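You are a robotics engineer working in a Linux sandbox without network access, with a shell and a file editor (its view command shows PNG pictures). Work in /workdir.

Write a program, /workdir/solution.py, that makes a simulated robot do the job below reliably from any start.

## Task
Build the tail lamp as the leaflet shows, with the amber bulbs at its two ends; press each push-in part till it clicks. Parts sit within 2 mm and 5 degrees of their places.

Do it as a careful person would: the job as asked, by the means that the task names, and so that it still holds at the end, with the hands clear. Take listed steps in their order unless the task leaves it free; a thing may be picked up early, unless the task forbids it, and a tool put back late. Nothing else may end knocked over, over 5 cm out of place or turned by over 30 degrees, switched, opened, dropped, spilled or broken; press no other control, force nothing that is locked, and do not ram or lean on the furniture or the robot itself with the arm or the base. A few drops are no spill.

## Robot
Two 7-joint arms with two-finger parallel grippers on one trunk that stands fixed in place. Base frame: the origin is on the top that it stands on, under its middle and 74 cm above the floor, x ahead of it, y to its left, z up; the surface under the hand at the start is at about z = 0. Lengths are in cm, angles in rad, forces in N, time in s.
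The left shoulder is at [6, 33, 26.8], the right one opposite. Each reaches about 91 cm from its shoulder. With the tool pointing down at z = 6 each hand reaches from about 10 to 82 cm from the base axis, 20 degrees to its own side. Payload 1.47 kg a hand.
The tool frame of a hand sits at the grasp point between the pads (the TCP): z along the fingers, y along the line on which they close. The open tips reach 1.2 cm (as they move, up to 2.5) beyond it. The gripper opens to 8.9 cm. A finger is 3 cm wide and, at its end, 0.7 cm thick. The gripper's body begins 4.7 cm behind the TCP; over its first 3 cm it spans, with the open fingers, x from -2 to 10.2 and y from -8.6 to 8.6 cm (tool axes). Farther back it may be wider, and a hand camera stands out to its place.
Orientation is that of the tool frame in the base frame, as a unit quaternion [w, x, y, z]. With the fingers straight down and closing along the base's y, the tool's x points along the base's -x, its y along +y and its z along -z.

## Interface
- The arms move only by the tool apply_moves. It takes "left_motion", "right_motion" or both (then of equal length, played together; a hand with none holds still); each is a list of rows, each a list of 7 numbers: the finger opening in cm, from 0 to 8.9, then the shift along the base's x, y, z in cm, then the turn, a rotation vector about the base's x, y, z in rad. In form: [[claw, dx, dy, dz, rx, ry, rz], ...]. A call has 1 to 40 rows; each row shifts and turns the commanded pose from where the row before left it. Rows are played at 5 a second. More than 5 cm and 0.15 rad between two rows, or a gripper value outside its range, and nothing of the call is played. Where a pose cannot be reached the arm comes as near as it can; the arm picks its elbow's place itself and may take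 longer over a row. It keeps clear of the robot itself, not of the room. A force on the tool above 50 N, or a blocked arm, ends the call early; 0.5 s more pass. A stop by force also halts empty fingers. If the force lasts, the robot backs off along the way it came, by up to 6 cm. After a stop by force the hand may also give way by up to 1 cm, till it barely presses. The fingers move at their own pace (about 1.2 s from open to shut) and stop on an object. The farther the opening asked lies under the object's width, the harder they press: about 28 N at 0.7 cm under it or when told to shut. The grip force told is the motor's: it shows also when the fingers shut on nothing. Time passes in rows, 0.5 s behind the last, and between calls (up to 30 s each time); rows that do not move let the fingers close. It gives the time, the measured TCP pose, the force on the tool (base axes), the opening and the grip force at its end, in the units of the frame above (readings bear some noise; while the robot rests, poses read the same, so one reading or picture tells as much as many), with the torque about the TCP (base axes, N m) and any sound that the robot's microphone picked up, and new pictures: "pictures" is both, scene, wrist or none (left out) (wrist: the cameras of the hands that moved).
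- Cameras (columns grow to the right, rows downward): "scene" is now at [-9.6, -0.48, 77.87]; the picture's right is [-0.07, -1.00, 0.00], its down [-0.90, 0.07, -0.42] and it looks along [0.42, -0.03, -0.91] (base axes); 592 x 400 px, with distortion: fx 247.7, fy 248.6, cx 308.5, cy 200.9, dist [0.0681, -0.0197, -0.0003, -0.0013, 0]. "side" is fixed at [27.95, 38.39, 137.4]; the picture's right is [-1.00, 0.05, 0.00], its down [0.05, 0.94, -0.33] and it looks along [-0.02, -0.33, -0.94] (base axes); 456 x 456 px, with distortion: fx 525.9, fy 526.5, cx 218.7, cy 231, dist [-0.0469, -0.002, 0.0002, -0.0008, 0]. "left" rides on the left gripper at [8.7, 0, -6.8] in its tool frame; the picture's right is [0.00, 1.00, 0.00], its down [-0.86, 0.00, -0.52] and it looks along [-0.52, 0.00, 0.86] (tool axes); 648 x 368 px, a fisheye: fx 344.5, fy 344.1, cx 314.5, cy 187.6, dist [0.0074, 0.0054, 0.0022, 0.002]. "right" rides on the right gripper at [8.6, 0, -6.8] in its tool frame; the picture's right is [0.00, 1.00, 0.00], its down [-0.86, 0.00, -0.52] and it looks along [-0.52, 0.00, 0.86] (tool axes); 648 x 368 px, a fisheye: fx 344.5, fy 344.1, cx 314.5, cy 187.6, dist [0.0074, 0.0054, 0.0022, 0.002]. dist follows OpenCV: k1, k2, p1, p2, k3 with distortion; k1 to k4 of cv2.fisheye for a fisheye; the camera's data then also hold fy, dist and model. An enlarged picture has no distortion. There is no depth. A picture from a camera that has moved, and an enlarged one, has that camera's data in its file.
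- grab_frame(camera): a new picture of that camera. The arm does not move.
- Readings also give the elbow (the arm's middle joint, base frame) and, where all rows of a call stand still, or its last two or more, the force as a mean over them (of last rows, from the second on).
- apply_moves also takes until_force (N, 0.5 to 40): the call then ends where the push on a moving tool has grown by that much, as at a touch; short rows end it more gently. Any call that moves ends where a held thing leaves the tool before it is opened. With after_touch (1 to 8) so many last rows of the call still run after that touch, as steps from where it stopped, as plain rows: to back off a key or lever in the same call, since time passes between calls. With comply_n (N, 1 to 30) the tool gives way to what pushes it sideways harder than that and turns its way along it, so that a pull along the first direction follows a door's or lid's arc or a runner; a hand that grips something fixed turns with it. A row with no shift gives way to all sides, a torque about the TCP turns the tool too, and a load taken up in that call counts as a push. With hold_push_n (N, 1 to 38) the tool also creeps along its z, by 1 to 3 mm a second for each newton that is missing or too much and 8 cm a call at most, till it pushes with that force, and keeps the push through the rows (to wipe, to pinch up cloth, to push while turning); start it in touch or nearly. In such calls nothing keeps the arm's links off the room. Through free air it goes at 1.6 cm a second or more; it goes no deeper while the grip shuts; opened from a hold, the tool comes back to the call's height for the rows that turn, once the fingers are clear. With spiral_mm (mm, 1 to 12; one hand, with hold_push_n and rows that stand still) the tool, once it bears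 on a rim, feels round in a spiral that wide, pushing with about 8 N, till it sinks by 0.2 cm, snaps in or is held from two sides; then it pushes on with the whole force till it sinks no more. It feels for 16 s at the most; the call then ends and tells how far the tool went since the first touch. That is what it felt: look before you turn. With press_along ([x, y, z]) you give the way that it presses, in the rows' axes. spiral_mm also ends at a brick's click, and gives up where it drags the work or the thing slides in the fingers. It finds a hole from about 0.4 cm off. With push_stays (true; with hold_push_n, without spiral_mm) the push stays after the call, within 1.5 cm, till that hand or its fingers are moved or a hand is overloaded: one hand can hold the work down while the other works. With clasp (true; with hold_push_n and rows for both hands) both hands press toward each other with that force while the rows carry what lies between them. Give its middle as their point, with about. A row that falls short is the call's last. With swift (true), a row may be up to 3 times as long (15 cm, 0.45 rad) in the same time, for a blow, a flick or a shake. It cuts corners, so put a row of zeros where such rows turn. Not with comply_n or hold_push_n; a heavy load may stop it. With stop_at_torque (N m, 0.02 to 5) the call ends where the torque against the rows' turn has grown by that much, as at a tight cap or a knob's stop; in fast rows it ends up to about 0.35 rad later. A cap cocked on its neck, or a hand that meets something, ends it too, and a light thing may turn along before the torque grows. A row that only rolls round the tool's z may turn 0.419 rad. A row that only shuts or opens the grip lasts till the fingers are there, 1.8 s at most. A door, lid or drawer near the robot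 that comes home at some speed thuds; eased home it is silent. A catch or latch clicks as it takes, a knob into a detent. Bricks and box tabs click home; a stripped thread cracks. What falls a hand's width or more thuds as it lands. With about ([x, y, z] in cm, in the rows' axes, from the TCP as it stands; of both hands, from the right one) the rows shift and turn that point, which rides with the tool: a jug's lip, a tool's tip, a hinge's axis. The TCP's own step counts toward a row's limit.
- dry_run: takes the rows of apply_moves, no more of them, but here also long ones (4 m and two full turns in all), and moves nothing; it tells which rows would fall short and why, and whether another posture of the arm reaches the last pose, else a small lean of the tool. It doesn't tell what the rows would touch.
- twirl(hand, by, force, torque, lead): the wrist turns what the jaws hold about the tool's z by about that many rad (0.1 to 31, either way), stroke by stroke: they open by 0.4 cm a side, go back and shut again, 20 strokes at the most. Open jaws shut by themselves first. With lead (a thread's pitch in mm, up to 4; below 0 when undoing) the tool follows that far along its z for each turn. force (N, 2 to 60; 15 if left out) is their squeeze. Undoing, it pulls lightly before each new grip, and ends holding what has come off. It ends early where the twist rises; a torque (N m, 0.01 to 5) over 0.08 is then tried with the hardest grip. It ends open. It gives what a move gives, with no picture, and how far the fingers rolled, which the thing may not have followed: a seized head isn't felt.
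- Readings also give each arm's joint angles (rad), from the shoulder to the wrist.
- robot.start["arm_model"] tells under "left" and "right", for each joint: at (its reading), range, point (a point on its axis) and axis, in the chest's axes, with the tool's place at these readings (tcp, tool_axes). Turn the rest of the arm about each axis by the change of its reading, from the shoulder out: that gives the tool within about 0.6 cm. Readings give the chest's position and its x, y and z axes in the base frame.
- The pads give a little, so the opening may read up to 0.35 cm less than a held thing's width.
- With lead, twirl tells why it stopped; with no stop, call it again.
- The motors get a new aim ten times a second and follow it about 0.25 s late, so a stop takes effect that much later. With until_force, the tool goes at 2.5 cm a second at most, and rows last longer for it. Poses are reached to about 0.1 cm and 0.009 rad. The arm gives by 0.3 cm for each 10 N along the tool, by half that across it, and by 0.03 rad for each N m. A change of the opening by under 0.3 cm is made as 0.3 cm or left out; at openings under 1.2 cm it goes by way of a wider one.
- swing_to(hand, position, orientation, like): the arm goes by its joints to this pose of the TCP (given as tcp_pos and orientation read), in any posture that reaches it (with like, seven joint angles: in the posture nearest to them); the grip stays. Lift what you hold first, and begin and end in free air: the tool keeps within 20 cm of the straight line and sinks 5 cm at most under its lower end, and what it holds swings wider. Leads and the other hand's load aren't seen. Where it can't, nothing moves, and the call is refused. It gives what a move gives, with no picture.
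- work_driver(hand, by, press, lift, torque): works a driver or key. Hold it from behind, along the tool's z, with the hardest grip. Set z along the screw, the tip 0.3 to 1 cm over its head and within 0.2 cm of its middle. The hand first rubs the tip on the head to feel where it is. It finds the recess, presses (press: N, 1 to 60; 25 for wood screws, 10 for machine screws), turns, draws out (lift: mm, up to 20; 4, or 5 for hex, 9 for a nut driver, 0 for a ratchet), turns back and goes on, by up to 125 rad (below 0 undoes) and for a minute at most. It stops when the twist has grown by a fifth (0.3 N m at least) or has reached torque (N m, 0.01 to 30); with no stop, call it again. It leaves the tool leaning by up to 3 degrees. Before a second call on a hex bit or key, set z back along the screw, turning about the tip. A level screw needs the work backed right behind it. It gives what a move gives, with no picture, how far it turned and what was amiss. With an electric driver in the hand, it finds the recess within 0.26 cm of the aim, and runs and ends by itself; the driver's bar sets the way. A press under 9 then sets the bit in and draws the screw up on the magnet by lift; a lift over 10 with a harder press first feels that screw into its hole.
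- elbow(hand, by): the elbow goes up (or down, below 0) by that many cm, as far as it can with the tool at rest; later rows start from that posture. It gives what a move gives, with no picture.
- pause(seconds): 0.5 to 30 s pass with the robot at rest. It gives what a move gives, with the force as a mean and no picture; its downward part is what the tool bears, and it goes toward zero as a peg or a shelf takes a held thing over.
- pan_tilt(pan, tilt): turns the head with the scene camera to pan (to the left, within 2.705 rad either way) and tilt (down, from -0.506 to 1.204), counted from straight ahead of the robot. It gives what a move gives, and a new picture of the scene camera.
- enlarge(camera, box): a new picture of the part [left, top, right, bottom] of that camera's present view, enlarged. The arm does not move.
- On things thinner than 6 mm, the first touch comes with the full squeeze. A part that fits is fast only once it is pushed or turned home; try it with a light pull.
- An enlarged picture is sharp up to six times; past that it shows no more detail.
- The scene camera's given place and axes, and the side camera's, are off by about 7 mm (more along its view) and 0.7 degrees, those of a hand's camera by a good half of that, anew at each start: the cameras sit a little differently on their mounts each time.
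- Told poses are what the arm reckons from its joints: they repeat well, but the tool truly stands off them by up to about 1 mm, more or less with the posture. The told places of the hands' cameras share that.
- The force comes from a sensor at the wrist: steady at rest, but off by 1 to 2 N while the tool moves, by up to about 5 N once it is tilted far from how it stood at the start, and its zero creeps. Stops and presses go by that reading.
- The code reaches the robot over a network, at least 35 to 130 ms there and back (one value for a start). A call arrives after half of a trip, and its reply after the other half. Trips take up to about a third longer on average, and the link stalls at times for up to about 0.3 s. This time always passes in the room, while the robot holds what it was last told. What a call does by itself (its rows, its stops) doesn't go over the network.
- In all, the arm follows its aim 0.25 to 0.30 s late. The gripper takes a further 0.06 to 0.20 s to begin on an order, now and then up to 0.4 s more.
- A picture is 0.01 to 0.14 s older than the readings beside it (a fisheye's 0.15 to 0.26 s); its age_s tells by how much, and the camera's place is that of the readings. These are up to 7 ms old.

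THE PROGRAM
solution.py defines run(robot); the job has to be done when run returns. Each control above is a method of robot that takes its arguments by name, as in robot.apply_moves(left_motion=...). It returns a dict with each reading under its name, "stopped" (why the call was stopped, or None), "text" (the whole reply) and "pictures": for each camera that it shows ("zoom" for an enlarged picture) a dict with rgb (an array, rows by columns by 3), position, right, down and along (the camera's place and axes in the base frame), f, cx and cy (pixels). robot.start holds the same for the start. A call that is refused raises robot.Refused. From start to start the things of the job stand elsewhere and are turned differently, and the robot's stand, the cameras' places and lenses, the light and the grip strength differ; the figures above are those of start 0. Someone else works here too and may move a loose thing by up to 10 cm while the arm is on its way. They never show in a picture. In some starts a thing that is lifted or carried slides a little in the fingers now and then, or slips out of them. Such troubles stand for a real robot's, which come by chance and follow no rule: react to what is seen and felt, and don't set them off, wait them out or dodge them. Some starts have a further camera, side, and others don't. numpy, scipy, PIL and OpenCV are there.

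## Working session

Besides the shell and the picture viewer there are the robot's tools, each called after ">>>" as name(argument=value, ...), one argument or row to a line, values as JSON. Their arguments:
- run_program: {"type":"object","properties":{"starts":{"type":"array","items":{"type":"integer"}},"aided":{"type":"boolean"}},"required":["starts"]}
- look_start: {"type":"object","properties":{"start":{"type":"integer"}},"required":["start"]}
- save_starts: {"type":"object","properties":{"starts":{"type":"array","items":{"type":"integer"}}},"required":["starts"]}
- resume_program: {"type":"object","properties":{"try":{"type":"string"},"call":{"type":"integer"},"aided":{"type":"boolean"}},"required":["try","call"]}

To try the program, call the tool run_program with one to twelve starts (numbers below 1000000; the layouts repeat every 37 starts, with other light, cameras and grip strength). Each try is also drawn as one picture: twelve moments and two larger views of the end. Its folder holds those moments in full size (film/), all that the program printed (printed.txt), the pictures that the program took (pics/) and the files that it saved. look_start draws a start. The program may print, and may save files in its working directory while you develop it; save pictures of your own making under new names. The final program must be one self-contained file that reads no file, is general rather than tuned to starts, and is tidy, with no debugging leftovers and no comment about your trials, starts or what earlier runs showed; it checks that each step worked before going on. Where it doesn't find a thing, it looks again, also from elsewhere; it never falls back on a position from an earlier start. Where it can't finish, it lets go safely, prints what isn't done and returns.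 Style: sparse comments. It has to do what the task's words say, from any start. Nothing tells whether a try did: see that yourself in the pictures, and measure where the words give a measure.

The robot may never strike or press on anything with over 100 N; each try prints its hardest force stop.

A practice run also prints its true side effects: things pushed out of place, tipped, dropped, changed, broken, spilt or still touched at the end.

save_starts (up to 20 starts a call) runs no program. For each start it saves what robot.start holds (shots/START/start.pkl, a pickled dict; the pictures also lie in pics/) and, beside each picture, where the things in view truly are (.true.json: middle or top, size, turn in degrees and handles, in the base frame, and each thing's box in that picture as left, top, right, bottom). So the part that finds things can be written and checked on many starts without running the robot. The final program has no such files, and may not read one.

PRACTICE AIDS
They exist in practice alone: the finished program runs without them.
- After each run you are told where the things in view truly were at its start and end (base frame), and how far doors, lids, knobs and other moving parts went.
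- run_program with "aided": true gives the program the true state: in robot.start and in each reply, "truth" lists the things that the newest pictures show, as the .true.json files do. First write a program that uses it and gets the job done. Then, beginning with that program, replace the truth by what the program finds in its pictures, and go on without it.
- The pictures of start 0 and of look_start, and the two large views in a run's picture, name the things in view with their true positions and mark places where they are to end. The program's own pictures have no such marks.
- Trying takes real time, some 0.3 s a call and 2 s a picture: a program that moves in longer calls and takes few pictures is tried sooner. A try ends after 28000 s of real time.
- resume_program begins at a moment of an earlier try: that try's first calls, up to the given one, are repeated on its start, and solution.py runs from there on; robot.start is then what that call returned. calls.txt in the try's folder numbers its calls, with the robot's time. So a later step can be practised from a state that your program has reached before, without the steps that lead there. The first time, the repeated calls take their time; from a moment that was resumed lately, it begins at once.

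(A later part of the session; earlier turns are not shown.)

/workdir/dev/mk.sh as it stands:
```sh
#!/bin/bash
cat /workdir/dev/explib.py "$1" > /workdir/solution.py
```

View /workdir/pics/m.png

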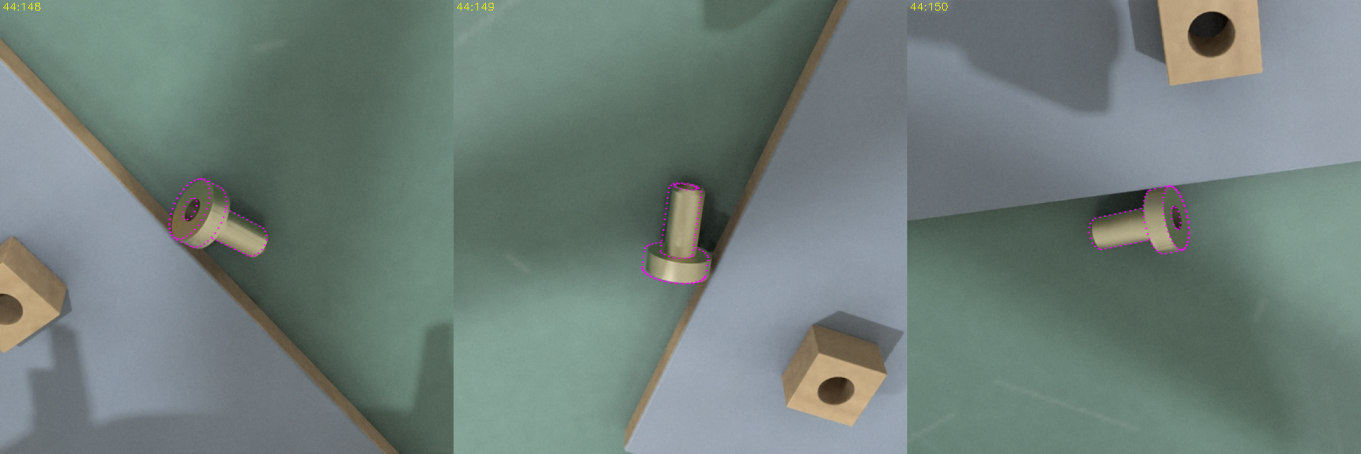

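```bash
cd /workdir; ls; wc -l src/*.py; cat mk.sh; cat src/e_arm.py
```

```text
dev
mk.sh
pics
runs
shots
solution.py
src
start0
truthsum.py
  169 src/a_geom.py
   94 src/b_kin.py
   55 src/c_cues.py
  155 src/c_view.py
  178 src/d_find.py
  154 src/d_lamp.py
  126 src/d_parts.py
  228 src/e_arm.py
  245 src/f_plan.py
  208 src/g_cell.py
  315 src/h_job.py
 1927 total
#!/bin/sh
# mk.sh [final]: builds solution.py from src (with the trace unless final)
cd /workdir
if [ "$1" = final ]; then cat src/a_geom.py src/b_kin.py src/c_cues.py src/c_view.py src/d_lamp.py src/d_parts.py src/d_find.py src/e_arm.py src/f_plan.py src/g_cell.py src/h_job.py > solution.py
else (echo "import os; os.environ['OMP_NUM_THREADS'] = os.environ['OPENBLAS_NUM_THREADS'] = '1'"; cat src/a_geom.py src/b_kin.py src/c_cues.py src/c_view.py src/d_lamp.py src/d_parts.py src/d_find.py src/e_arm.py src/f_plan.py src/g_cell.py src/h_job.py dev/trace.py $2) > solution.py; fi
python -c "import solution" && wc -l solution.py


# ---------------------------------------------------------------- moving

class Trouble(Exception):
    """A step did not go as planned; it may be tried again. Round the place, if one is given, things are not as they were seen."""

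    def __init__(self, text, place=None):
        super().__init__(text)
        self.place = None if place is None else place * (1, 1, 0) + Z


class NoWay(Trouble):
    """The arm cannot get to a posture from where it is."""


def steps(a, b, step, most):
    whole = np.r_[b[:3, 3] - a[:3, 3], rotvec(b[:3, :3] @ a[:3, :3].T)]
    n = int(np.clip(np.ceil(max(norm(whole[:3]) / step, norm(whole[3:]) / 0.1)), 1, most))
    return [whole / n] * n


class Arm:
    def __init__(self, cell, side):
        self.cell, self.side = cell, side
        self.claw = OPEN
        self.mount = np.eye(4)
        self.offset, self.told = np.zeros(3), np.eye(4)
        self.white = np.zeros(3)
        self.part, self.span = None, 0.0
        self.bent = np.zeros(3)
        self.goal, self.shunned = None, []

    def read(self, name):
        return np.array(self.cell.state[f"{self.side}_{name}"], float)

    @property
    def joints(self):
        return self.read("joint angles")

    @property
    def width(self):
        return float(self.read("gripper_width"))

    @property
    def tool(self):
        w, x, y, z = self.read("orientation")
        return pose(self.read("tcp_pos") + self.offset, Rotation.from_quat([x, y, z, w]).as_matrix())

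    @property
    def aim(self):
        """The pose from which the next rows count."""
        told = shifted(self.told, self.offset)
        error = difference(told, self.tool)
        return told if norm(error[:3]) < 0.16 and norm(error[3:]) < 0.03 else self.tool

    @property
    def other(self):
        return next(arm for arm in self.cell.arms.values() if arm is not self)

    @property
    def tips(self):
        """The outermost points of the fingers and of what they hold."""
        tips = oblong(1.6, self.claw / 2 + 1.2, 2.5)
        if self.part:
            corners = self.part.kind.shape.corners
            tips = np.vstack([tips, move(self.part.pose, block(*corners.max(0)[:2], 0, corners[:, 2].max()))])
        return tips

    def above(self, T, more=0.0):
        """The pose straight over T at which the hand may travel."""
        return shifted(T, Z * max(self.cell.floor + 0.6 + more - move(T, self.tips)[:, 2].min(), 0))

    def gaps(self, q, travel=False, beside=WAITING):
        """For each posture, its gaps to the room, the things on the table, the robot and the other arm; the fingers count only as they travel."""
        room, floor, places, sizes = self.cell.room, self.cell.floor, balls(self.side, q), BALLS[:, 5]
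        under = floor if travel else self.cell.skyline(places, sizes) * (LINK < 3)
        to_robot = np.where(LINK < 2, np.hypot(places[..., 0] + 4, places[..., 1]) - 14, room.gap_to_robot(places, sizes))
        to_other = norm(places[:, :, None] - balls(self.other.side, beside)[0]) - sizes[:, None] - sizes - 3
        gaps = [room.gap(places, BALLS[:, 4]), places[..., 2] - sizes - under, to_robot, to_other.min(2)]
        if travel:
            origins, axes = links(self.side, q)
            tips = origins[:, 3, None] + np.einsum("nij,kj->nki", axes[:, 3], self.tips)
            gaps += [room.gap(tips, 1.0), room.gap_to_robot(tips, 0), tips[..., 2] - floor]
        return np.stack([gap.min(1) for gap in gaps], 1)

    def strain(self, q, margin):
        """How awkward each posture is: near a joint's end, elbow low, wrist twisted, or near something."""
        ends = np.minimum(q - LOWEST, HIGHEST - q)
        elbow = links(self.side, q)[0][:, 1, 2]
        twisted = np.maximum(np.abs(q[:, [0, 2, 4]]) - 1.0, 0).sum(1)
        gap = np.minimum(self.gaps(q).min(1), 3)
        barred = (gap < margin) | (ends.min(1) < 0.04 * margin)
        return 8 * np.maximum(0.3 - ends, 0).sum(1) + 0.15 * np.maximum(45 - elbow, 0) + twisted + 0.5 * (3 - gap) + 99 * barred

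    def posture(self, *poses, margin=0.0):
        """The best posture at the first pose from which the arm can slide on through the others, and its cost."""
        q = postures(self.side, poses[0])
        if not len(q):
            return None, np.inf
        cost, before = self.strain(q, margin), q
        for T in poses[1:]:
            after = postures(self.side, T)
            if not len(after):
                return None, np.inf
            steps = norm((before[:, None] - after) * (0.5, 1, 0.5, 1, 1, 1, 1))
            nearest = steps.argmin(1)
            cost = np.maximum(cost, self.strain(after, margin)[nearest]) + 8 * np.maximum(steps.min(1) - 0.35, 0)
            before = after[nearest]
        best = (cost + 0.35 * norm((q - self.joints) * (1, 1, 1, 1, 1, 1, 0.3))).argmin()
        return (q[best], cost[best]) if cost[best] < 50 else (None, np.inf)

    def leg(self, a, b, least):
        """Stops on the straight way between two postures, so close that the tool keeps near its line; None if that way is not free."""
        t = np.linspace(0, 1, int(8 + 7 * np.abs(b - a).max()))[:, None]
        q = a + (b - a) * t
        if (self.gaps(q, True, self.other.joints) < least).any():
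            return None
        tcp = links(self.side, q)[0][:, 3]
        if norm(tcp - tcp[0] - (tcp[-1] - tcp[0]) * t).max() < 16 and tcp[:, 2].min() > min(tcp[0, 2], tcp[-1, 2]) - 3.5:
            return [b]
        return [a + (b - a) * k / 3 for k in (1, 2, 3)]

    def lifted(self, q, height):
        """A posture near q with the tool at least that high."""
        for _ in range(3):
            z = links(self.side, q + np.vstack([np.zeros(7), 0.01 * np.eye(7)]))[0][:, 3, 2]
            slope = (z[1:] - z[0]) / 0.01
            q = np.clip(q + slope * max(height - z[0], 0) / (slope @ slope), LOWEST, HIGHEST - 0.06)
        return q

    def route(self, goal):
        """A free way to the goal: straight there, or by stops that are lifted and drawn ever more toward a raised posture."""
        start = self.joints
        least = np.minimum(self.gaps([start, goal], True, self.other.joints).min(0) - 0.2, 0.3)
        height = links(self.side, [start, goal])[0][:, 3, 2].min() + 5
        detours = [[]] + [[q + pull * (raised - q) * (np.arange(7) < 6) for q in start + np.outer(shares, goal - start)]
                          for pull in (0, 0.1, 0.2, 0.35, 0.6, 1) for shares in ((0.5,), (0.2, 0.5, 0.8), (0, 0.5, 1))
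                          for raised in (REACHING, WAITING)]
        for k, stops in enumerate(detours + 8 * detours[1:]):
            shaken = 0.25 * (k >= len(detours))
            stops, legs = [self.lifted(q + self.cell.random.normal(0, shaken, 7), height) for q in stops], []
            for a, b in zip([start, *stops], [*stops, goal]):
                legs.append(all(legs) and self.leg(a, b, least))
            if all(legs):
                return sum(legs, [])
        raise NoWay("there is no free way for the arm")

    def swing(self, q):
        """Goes to a posture. A stretch that the robot refuses is halved, and a short one is done in rows."""
        if q is None:
            raise Trouble("a pose is out of reach")
        stops, refusals = self.route(q), 0
        while stops:
            origins, axes = links(self.side, stops[0])
            T = pose(origins[0, 3], axes[0, 3])
            x, y, z, w = Rotation.from_matrix(T[:3, :3]).as_quat().tolist()
            try:
                self.cell.call("swing_to", hand=self.side, position=(T[:3, 3] - self.offset).tolist(),
                               orientation=[w, x, y, z], like=stops[0].tolist())
                self.told = shifted(T, -self.offset)
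            except self.cell.robot.Refused:
                refusals += 1
                if refusals > 16:
                    raise NoWay("the arm found no way") from None
                if np.abs(stops[0] - self.joints).max() > 0.3:
                    stops.insert(0, (stops[0] + self.joints) / 2)
                    continue
                self.rows(steps(self.aim, T, 1.5, 20) + [REST])
            if self.cell.state["stopped"]:
                raise Trouble(f"the arm stopped: {self.cell.state['stopped']}")
            stops.pop(0)
            if norm(links(self.side, self.joints)[0] - origins).max() > 6 or norm((self.tool - T)[:3, 3]) > 1.5:
                raise NoWay("the arm did not get where it should")

    def rows(self, rows, **options):
        aim, whole = self.aim, np.sum(rows, axis=0)
        self.told = pose(aim[:3, 3] + whole[:3] - self.offset, turn(whole[3:]) @ aim[:3, :3])
        rows = [[float(self.claw), *map(float, row)] for row in rows]
        return self.cell.call("apply_moves", **{f"{self.side}_motion": rows}, **options)

    def hover(self, T, way=Z, slow=0.0):
        """Goes to the height for travel over the way to T."""
        self.goal = T
        self.rise()
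        self.swing(self.posture(self.above(shifted(T, way * slow)), T)[0])

    def descend(self, T, slow, way=Z, pace=0.15):
        """Comes down to T, over the last stretch slowly and against that way; tells how far short of T it met something."""
        start = shifted(T, way * slow)
        over = pose((*start[:2, 3], max(self.aim[2, 3], start[2, 3])), T[:3, :3])
        rows = steps(self.aim, over, 0.5, 3) + steps(over, start, 0.5, 15) + [REST] + steps(start, T, pace, 20) + [REST]
        stopped = self.rows(rows, until_force=3.5)["stopped"]
        short = (self.tool - T)[:3, 3]
        if not stopped and norm(short) > 0.35:
            raise Trouble("the arm falls short")
        if short @ way > slow + 0.3:
            raise Trouble("the hand met something on its way down", T[:3, 3])
        return short @ way if stopped else 0.0

    def push(self, force, **options):
        """Presses downward, and tells whether it kept that up. The arm stays bent by the push till it rises."""
        stages = (0.55 * force, force) if force > 25 else (force,)
        stopped = any(self.rows([REST] * 7, hold_push_n=stage, press_along=[0, 0, -1], **options)["stopped"] for stage in stages)
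        inward = unit((SHOULDER[self.side] - self.tool[:3, 3]) * (1, 1, 0))
        self.bent = np.zeros(3) if stopped else -0.048 * force * Z + 0.024 * max(force - 5, 0) * inward * ("comply_n" in options)
        return not stopped

    def grip(self, opening):
        if abs(opening - self.claw) > 0.05:
            self.claw = float(np.clip(opening, 0, OPEN))
            self.rows([REST] * 2)

    def release(self, by=0.6):
        part, self.part = self.part, None
        self.grip(self.span + by)
        return Part(part.kind, self.tool @ part.pose)

    def rise(self):
        height = self.above(self.aim)[2, 3] - self.aim[2, 3]
        if height > 0.3:
            first, self.bent = np.r_[0.25 * Z - self.bent, 0, 0, 0], np.zeros(3)
            self.rows([first] + steps(pose(), pose(0.75 * Z), 0.25, 3) + steps(pose(), pose(Z * max(height - 1, 0)), 1.5, 30) + [REST])

    def park(self):
        if np.abs(self.joints - WAITING)[:6].max() > 0.15:
            self.rise()
            self.swing(np.r_[WAITING[:6], np.clip(self.joints[6], -2.5, 2.5)])
```

```bash
cd /workdir; cat src/f_plan.py; cat src/b_kin.py
```

```text
# ---------------------------------------------------------------- heights over the table, and grasps that keep clear of them

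STEP, CORNER, CELLS = 0.15, np.array([0.0, -69.0]), (900, 500)
TRAY_TOP = 0.9


def cell_of(points):
    return (np.asarray(points)[..., :2] - CORNER) / STEP


def patch_of(low, high):
    (i0, j0), (i1, j1) = np.clip([cell_of(low), cell_of(high) + 2], 0, CELLS[::-1]).astype(int)
    return np.s_[j0:j1, i0:i1], np.stack(np.meshgrid(np.arange(i0, i1), np.arange(j0, j1)), -1) * STEP + CORNER


def widened(heights, by):
    return cv2.dilate(heights, cv2.getStructuringElement(cv2.MORPH_ELLIPSE, (2 * round(by / STEP) + 1,) * 2))


def carve(relief, views, middle, half):
    """Enters the trays and their wooden holders: what no view sees past."""
    patch, flat = patch_of(middle[:2] - half, middle[:2] + half)
    heights, viewers = 0, 0
    for z, top in ((0.75, TRAY_TOP), (1.5, 1.8), (1.9, 2.1), (2.3, 2.5), (2.7, 2.9)):
        solid, count = np.ones(flat.shape[:2]), 0
        for view in views:
            pixels = view.project(np.dstack([flat, np.full(flat.shape[:2], z)]))
            image = 1 - view.map(green) if top == TRAY_TOP else np.maximum(view.map(wood), ramp(view.map(light), 4.0, 3.7))
            seen = view.sees(pixels)
            solid, count = np.minimum(solid, np.where(seen, sample(image, pixels), 1)), count + seen
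        solid = cv2.morphologyEx(((solid > 0.5) & (count > 1)).astype(np.uint8), cv2.MORPH_OPEN, np.ones((3, 3)))
        heights, viewers = np.maximum(heights, top * solid), count if top == TRAY_TOP else viewers
    relief[patch] = np.where(viewers > 2, heights, np.maximum(relief[patch], heights))


def stamp(heights, things):
    for shape, T in things:
        for solid in shape.solids:
            corners, planes = move(T, solid.corners), solid.planes @ inv(T)
            patch, flat = patch_of(corners.min(0), corners.max(0))
            up = planes[:, 2] > -1e-3
            levels = -(flat @ planes[:, :2].T + planes[:, 3]) / np.where(up, np.maximum(planes[:, 2], 1e-3), planes[:, 2])
            top, bottom = levels[..., up].min(-1), levels[..., ~up].max(-1)
            heights[patch] = np.maximum(heights[patch], np.where(top >= bottom, top, 0))
    return heights


def finger_points(opening):
    edge = [(0.4, 0), (1.1, 0), (1.45, 0.15), (1.6, 0.5), (1.6, 1.2), (1.6, 2), (1.6, 3)]
    points = [(x, y, back) for x, back in edge for y in (0, 0.7)] + [(0.8, 1.25, back) for back in (0.7, 1.5, 2.4)]
    points += [(1.9, 0.3, 3.1), (1.9, 1.3, 3.1), (1.9, 2.2, 3.1), (0.5, 2.2, 3.1), (1.9, 3, 4.2), (0.5, 3, 4.2)]
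    return np.array([(sx * x, sy * (opening / 2 + y), fingertip(opening) - back) for x, y, back in points for sx in (-1, 1) for sy in (-1, 1)])


PALM = BALLS[LINK == 3]
PALM = (PALM[:, None, 1:4] + PALM[:, None, 5:] * unit(np.mgrid[-1:2, -1:2, -1:2].reshape(3, -1).T)).reshape(-1, 3)


def way_out(tools):
    """The steepest way up along the pads."""
    return unit(Z - tools[..., :3, 1] * tools[..., 2, 1:2])


class Terrain:
    def __init__(self, heights):
        self.heights = heights
        self.near, self.wide, self.far = (widened(heights, by) for by in (0.15, 0.45, 1.2))

    def cost(self, tools, *openings):
        """For each tool pose and the way to it: nothing where the hand is well clear, a little where it is close, infinite where it touches."""
        flat, cost = tools.reshape(-1, 4, 4), np.full(tools.shape[:-2], np.inf)
        left = np.flatnonzero((flat[:, 2, 2] < -0.33) & (np.abs(flat[:, 2, 1]) < 0.65))
        fingers = np.vstack([finger_points(opening) for opening in openings])
        ends = fingers[fingers[:, 2] > fingers[:, 2].max() - 0.6]
        for points, heights, need, back in ((ends[::3], self.near, 0.14, 0), (fingers, self.near, 0.14, 0), (PALM, self.far, 0.5, 0),
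                                            (ends, self.near, 0.14, 1.2), (ends, self.near, 0.14, 2.6)):
            backed = poses(flat[left, :3, :3], flat[left, :3, 3] + back * way_out(flat[left]))
            left = left[self.gap(backed, points, heights) > need]
        cost.flat[left] = 0.5 * ramp(self.gap(flat[left], fingers, self.wide), 0.35, 0) + 1.5 * flat[left, 2, 1] ** 2
        return cost

    @staticmethod
    def gap(tools, points, heights):
        places = points @ tools[:, :3, :3].transpose(0, 2, 1) + tools[:, None, :3, 3]
        return (places[..., 2] - sample(heights, cell_of(places))).min(1)

    def spots(self, room, side, near, need, count):
        """Middles of open stretches of the table that this arm reaches well."""
        flat = patch_of(CORNER, CORNER + 999)[1]
        x, y = np.moveaxis(flat, -1, 0)
        bare = (self.heights < 0.1) & (x > 8) & (x < room.back - 3) & (y > room.right + 3) & (y < room.left - 2)
        space = cv2.distanceTransform(bare.astype(np.uint8), cv2.DIST_L2, 5) * STEP
        radius = norm(flat - SHOULDER[side][:2])
        liking = np.minimum(space, need + 2) - 0.06 * norm(flat - near[:2]) - 0.4 * np.maximum(np.abs(radius - 40) - 14, 0)
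        liking -= 3 * np.maximum(need - space, 0) + 0.3 * np.maximum(np.abs(x - 36) - 12, 0)
        found = []
        for _ in range(count):
            k = np.unravel_index(liking.argmax(), liking.shape)
            found.append(np.r_[flat[k], 0])
            liking[norm(flat - flat[k]) < 7] = -np.inf
        return found


def poses(R, position=(0, 0, 0)):
    T = np.zeros(R.shape[:-2] + (4, 4))
    T[..., :3, :3], T[..., :3, 3], T[..., 3, 3] = R, position, 1
    return T


def about_z(n, start=0.0):
    return poses(spin(2, start + np.arange(n) * TAU / n))


def grasps(part, pitches):
    """For each pair of faces: their turns about the part's axis, their distance, and poses of the tool on them, the firmest first."""
    kind = part.kind
    by_stem = kind.stem and tilt(part.pose) > 2.6
    half, low, top = kind.stem if by_stem else (kind.half, kind.low, kind.top)
    if kind.round:
        faces = [(about_z(24, np.arctan2(part.pose[2, 1], part.pose[2, 0])), 2 * half[0], 0.0)]
    else:
        faces = [(about_z(2, k * TAU / 4), 2 * half[1 - k], half[k]) for k in (0, 1) if half[1 - k] < 3.8]
    for turns, width, across in faces:
        depths = (0.3, 0.4, 0.5, 0.6, 0.72, 0.85, 1.0, 1.15, 1.3, 1.5) if kind.round else (1.0, 1.4, 1.8, 2.2, 2.8, 3.4)
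        depths = [depth for depth in depths if by_stem or depth >= kind.bite]
        pitch, depth, aside = (a.ravel() for a in np.meshgrid(pitches, depths, np.arange(-1.6, 1.7, 0.2)))
        long, tip = (top - low) / 2, fingertip(width)
        beyond = depth - long * np.abs(np.cos(pitch)) - across * np.abs(np.sin(pitch))
        R = DOWN @ spin(1, pitch)
        origin = Z * (low + long) - np.einsum("nij,nj->ni", R, np.c_[aside, 0 * aside, tip - beyond])
        face = np.array([(x, 0, z) for x in np.unique(np.linspace(-across, across, 15)) for z in np.linspace(low, top, 15)])
        x, _, z = np.moveaxis((face - origin[:, None]) @ R, -1, 0)
        corner = np.stack([np.abs(x) - 1.0, z - tip + 0.5], -1)
        inside = 0.5 - norm(np.maximum(corner, 0)) - np.minimum(corner.max(-1), 0)
        firm = ramp(inside, 0, 0.3).mean(1) * 2 * long * max(across, 1)
        if by_stem:
            firm *= origin[:, 2] + (R[:, 2] @ finger_points(width).T).max(1) < top
        cost = 0.6 / (firm + 0.1) + 0.25 * aside ** 2 + 1.5 * np.minimum(wrap(pitch - kind.pitch) ** 2, 1)
        order = np.argsort(cost)
        order = order[firm[order] > 0.12]
        yield turns, width, poses(R[order], origin[order]), cost[order]


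def resting(kind, spot, slope):
    """Poses in which the part lies on the spot at that slope, its y level."""
    found = []
    for R in [turn(Y * s) for s in {slope, -slope}]:
        corners = (kind.shape.corners - kind.shape.middle) @ R.T
        found.append(pose(spot - Z * corners[:, 2].min()) @ about_z(12) @ pose(-R @ kind.shape.middle, R))
    return np.concatenate(found)


class Planner:
    """Chooses tool poses for one arm that are clear of the terrain and within its reach."""

    def __init__(self, arm, terrain):
        self.arm, self.terrain, self.known = arm, terrain, {}

    def reach(self, T):
        key = (*np.round(T[:3, 3]), *np.round(T[:3, :3].ravel(), 2))
            errors = [difference(T, other) for other in self.arm.shunned]
            shunned = sum(np.exp(-(norm(e[:3]) / 2.5) ** 2 - (norm(e[3:]) / 0.5) ** 2) for e in errors)
            over = self.arm.above(shifted(T, 2.5 * way_out(T)), 1.0)
            self.known[key] = 0.08 * self.arm.posture(over, T, margin=0.6)[1] + 1.5 * shunned

    def place(self, tools, width, extra=0.0):
        """The cost and the number of the best of these tool poses, or None."""
        costs, best = self.terrain.cost(tools, width, width + 0.6) + extra, (np.inf, None)
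        for k in np.argsort(costs):
            if costs[k] >= best[0]:
                break
            best = min(best, (costs[k] + self.reach(tools[k]), k), key=lambda b: b[0])
        return best if np.isfinite(best[0]) else None

    def carry(self, part, ends, pitches, keyed=False):
        """A grasp that serves where the part lies and at one of the ends: the tool's pose in the part's frame, the width, the end."""
        plans = []
        for turns, width, styles, costs in grasps(part, pitches):
            goals = ends @ turns if keyed else ends
            for first in range(0, len(styles), 60):
                chunk = styles[first:first + 60]
                picks = (part.pose @ turns)[:, None] @ chunk
                taking = self.terrain.cost(picks, width, width + 0.7) + 0.8 * np.arccos(np.clip(-picks[..., 2, 2], -1, 1)) ** 2
                usable = np.flatnonzero(np.isfinite(taking).any(0))
                puts = goals[:, None] @ chunk[usable]
                putting = self.terrain.cost(puts, width, width + 0.6)
                total = taking[:, usable, None].transpose(1, 0, 2) + putting.T[:, None] + costs[first + usable, None, None]
                if keyed:
                    total[:, np.subtract.outer(*[np.arange(len(turns))] * 2) % (len(turns) // 2) > 0] = np.inf
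                plan, finite = (np.inf,), np.argwhere(np.isfinite(total))
                for s, a, b in finite[np.argsort(total[np.isfinite(total)])]:
                    if total[s, a, b] + 0.2 >= plan[0]:
                        break
                    cost = total[s, a, b] + self.reach(picks[a, usable[s]])
                    if cost < plan[0] and cost + self.reach(puts[b, s]) < plan[0]:
                        plan = (cost + self.reach(puts[b, s]), turns[a] @ chunk[usable[s]], width, goals[b] @ inv(turns[a]))
                if len(plan) > 1:
                    plans.append(plan)
                if plans and min(p[0] for p in plans) < costs[min(first + 60, len(costs) - 1)] + 1.2:
                    break
        return min(plans, key=lambda p: p[0], default=None)

    def direct(self, part, seat):
        """A grasp with which the part goes straight to its seat: all the way in if that can be, else far enough to be let go."""
        kind, plans = part.kind, []
        ends = seat if kind.marks else seat @ about_z(24)
        slant = min(kind.slant + 10 * max(part.tries - 3, 0), 50)
        for short, penalty in ((-0.2, 0), (0.25 * kind.depth, 0.6)):
            plan = self.carry(part, pose(Z * short) @ ends, np.radians(np.arange(-slant, slant + 1, 10)), bool(kind.marks))
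            if plan:
                plans.append((plan[0] + penalty, *plan[1:]))
        return min(plans, key=lambda p: p[0], default=None)

    def viewpoints(self, target, distance, count, aim=Z, slant=0.0):
        """Postures from which the hand's camera has the target in the direction aim, from as many sides as may be."""
        arm, choices = self.arm, []
        inward = unit(min((place - target for place in SHOULDER.values()), key=norm) * (1, 1, 0))
        for lean, bearing in ((0, 0), (0.3, 0), (-0.3, 0), (0.55, 0), (0.4, 1.3), (0.4, -1.3)):
            for R in about_z(12):
                camera = turn(turn(Z * bearing) @ np.cross(inward, Z) * lean) @ R[:3, :3] @ DOWN @ turn(Y * -slant) @ CAMERA[:3, :3]
                way = camera @ aim
                if way[2] < -0.35:
                    T = pose(target - distance * way, camera) @ inv(CAMERA)
                    T = shifted(T, way / way[2] * (arm.above(T, 0.4)[2, 3] - T[2, 3]))
                    sight = target - np.outer(np.linspace(2, 14, 25), way)
                    blind = (sample(self.terrain.heights, cell_of(sight)) > sight[:, 2]).any()
                    choices.append([T, way, 0.3 * abs(lean) + 0.4 * blind, None])
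        enough = 1.9 * np.arcsin(np.sin(0.54 + slant) * np.sin(np.pi / max(count, 3)))
        chosen = []
        while choices and len(chosen) < count:
            apart = [min([enough] + [np.arccos(min(c[1] @ d[1], 1)) for d in chosen]) - c[2] for c in choices]
            turned = [0 if chosen else 0.05 * norm(rotvec(c[0][:3, :3] @ arm.tool[:3, :3].T)) for c in choices]
            choice = choices.pop(int(np.argmax(np.subtract(apart, turned))))
            if choice[3] is not None:
                chosen.append(choice)
                continue
            choice[3], cost = arm.posture(choice[0], margin=0.5)
            if choice[3] is not None and arm.gaps(choice[3], True).min() > 0.2:
                choice[2] += 0.03 * cost
                choices.append(choice)
        return sorted((c[3] for c in chosen), key=lambda q: q[6] * -np.sign(arm.joints[6]))


# ---------------------------------------------------------------- the arms and the room

SHOULDER = {"left": np.array([6, 33, 26.8]), "right": np.array([6, -33, 26.8])}
SIGNS = {"left": np.array([-1, 1, -1, 1, -1, 1, -1.0]), "right": np.ones(7)}
UPPER, FORE, WRIST, HAND = np.array([[5.25, 0, 29.3], [-7.75, 0, 34.25], [-7.6, 0, 9.7], [0, 0, 14.98]])
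LOWEST = np.array([-2.1, -1.4, -2.1, 0.1, -2.0, -0.4, -3.05])
HIGHEST = np.array([2.1, 1.7, 2.1, 3.02, 2.0, 2.45, 3.05])
WAITING = np.array([0, -0.6, 0, 1.6, 0, 2.14, 0])
REACHING = np.array([0, -0.1, 0, 1.8, 0, 1.44, 0])
FLANGE = np.diag([-1.0, -1, 1])
DOWN = np.diag([-1.0, 1, -1])
CAMERA = pose((8.66, 0, -6.78), turn(Y * -0.544) @ turn(Z * TAU / 4))
OPEN = 8.9
# Balls that cover an arm: link, place on it, radius toward the room, radius toward the robot.
BALLS = np.array([
    (0, 0, 0, 10, 10.5, 5), (0, 0, 0, 20, 10, 5), (0, 5.25, 0, 29.3, 12, 8),
    (1, -7.75, 0, 8, 11, 7), (1, -7.75, 0, 17, 7.5, 5), (1, -7.75, 0, 26, 8, 5),
    (2, 0, 0, 0, 9, 6), (2, -7.6, 0, 0, 7, 5), (2, -7.6, 0, 7, 4.5, 4.2),
    (3, 0, 0, -13, 4.5, 4.2), (3, 0, 2.2, -8.5, 3.8, 3.6), (3, 0, -2.2, -8.5, 3.8, 3.6),
    (3, 0, 6, -4.5, 2.6, 2.2), (3, 0, -6, -4.5, 2.6, 2.2), (3, -4, 0, -8.8, 2.6, 2.4), (3, -4, 0, -11.2, 2.6, 2.4),
    (3, 9.3, 0, -7.8, 2.6, 2.4), (3, 5.8, 0, -10.7, 2, 1.8)])
LINK = BALLS[:, 0].astype(int)


def spin(axis, angles):
    c, s = np.cos(angles), np.sin(angles)
    R = np.zeros(np.shape(angles) + (3, 3))
    i, j = (axis + 1) % 3, (axis + 2) % 3
    R[..., axis, axis], R[..., i, i], R[..., j, j], R[..., j, i], R[..., i, j] = 1, c, c, s, -s
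    return R


def links(side, q):
    """Origins and axes of the upper arm, forearm, wrist and tool for each row of joint angles."""
    q = np.atleast_2d(q) * SIGNS[side]
    upper = spin(2, q[:, 0]) @ spin(1, q[:, 1]) @ spin(2, q[:, 2])
    fore = upper @ spin(1, q[:, 3])
    wrist = fore @ spin(2, q[:, 4]) @ spin(1, q[:, 5])
    tool = wrist @ spin(2, q[:, 6]) @ FLANGE
    steps = np.stack([0 * upper[:, 0] + SHOULDER[side], upper @ UPPER, fore @ FORE, wrist @ WRIST + tool @ HAND], 1)
    return steps.cumsum(1), np.stack([upper, fore, wrist, tool], 1)


def balls(side, q):
    origins, axes = links(side, q)
    return origins[:, LINK] + np.einsum("nbij,bj->nbi", axes[:, LINK], BALLS[:, 1:4])


def postures(side, T, n=120):
    """All joint angles that put the tool at T, one family for each angle of the last joint."""
    q7 = np.linspace(-2.95, 2.95, n)
    wrist = T[:3, :3] @ FLANGE @ spin(2, -q7)
    reach = T[:3, 3] - T[:3, :3] @ HAND - wrist @ WRIST - SHOULDER[side]
    bend = ((reach ** 2).sum(1) - UPPER @ UPPER - FORE @ FORE) / (2 * norm(UPPER) * norm(FORE))
    q4 = np.arccos(np.clip(bend, -1, 1)) + np.arctan2(UPPER[0], UPPER[2]) - np.arctan2(FORE[0], FORE[2])
    in_fore, in_wrist = spin(1, -q4) @ UPPER + FORE, np.einsum("nji,nj->ni", wrist, reach)
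    sine = -in_wrist[:, 1] / np.minimum(in_fore[:, 0], -1e-6)
    valid = (np.abs(bend) < 1) & (np.abs(sine) < 1)
    found = []
    for q5 in (np.arcsin(np.clip(sine, -1, 1)), wrap(np.pi - np.arcsin(np.clip(sine, -1, 1)))):
        q6 = wrap(np.arctan2(in_fore[:, 0] * np.cos(q5), in_fore[:, 2]) - np.arctan2(in_wrist[:, 0], in_wrist[:, 2]))
        R = wrist @ spin(1, -q6) @ spin(2, -q5) @ spin(1, -q4)
        for s in (1, -1):
            shoulder = (np.arctan2(s * R[:, 1, 2], s * R[:, 0, 2]), s * np.arccos(np.clip(R[:, 2, 2], -1, 1)),
                        np.arctan2(s * R[:, 2, 1], -s * R[:, 2, 0]))
            found.append(np.stack([*shoulder, q4, q5, q6, q7], 1)[valid])
    q = np.vstack(found) * SIGNS[side]
    return q[((q > LOWEST + 0.06) & (q < HIGHEST - 0.06)).all(1)]


class Room:
    """What the arms must keep off: the table, two walls, the leaflet and the robot's own columns."""

    def __init__(self):
        self.right, self.back, self.left = -52.0, 66.0, 54.0
        self.leaflet, self.half = pose((49, 5, 0)), 35.0

    def gap(self, points, radius):
        x, y, z = np.moveaxis(points, -1, 0)
        behind, aside, _ = np.moveaxis(move(inv(self.leaflet), points), -1, 0)
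        outside = np.stack([z * 0.515 - behind * 0.857, np.abs(aside) - self.half, z - 26])
        leaflet = np.where(outside.max(0) > 0, norm(np.moveaxis(np.maximum(outside, 0), 0, -1)), outside.max(0))
        shelf = np.maximum(self.left + 2 - y, z - 16)
        return np.min([y - self.right, self.back - x, leaflet, shelf, z], axis=0) - radius

    @staticmethod
    def gap_to_robot(points, radius):
        x, y, z = np.moveaxis(points, -1, 0)
        gaps = [np.hypot(x + np.maximum(z - 30, 0) * 0.18, y) - np.where(z < 3, 6.5, np.where(z > 62, 9, 3.5))]
        for sx, sy, sz in SHOULDER.values():
            gaps += [np.hypot(np.hypot(x - sx, y - sy), np.maximum(z - sz, 0)) - 7.1, norm(points - (sx, sy, sz)) - 11]
        return np.min(gaps, axis=0) - radius
```

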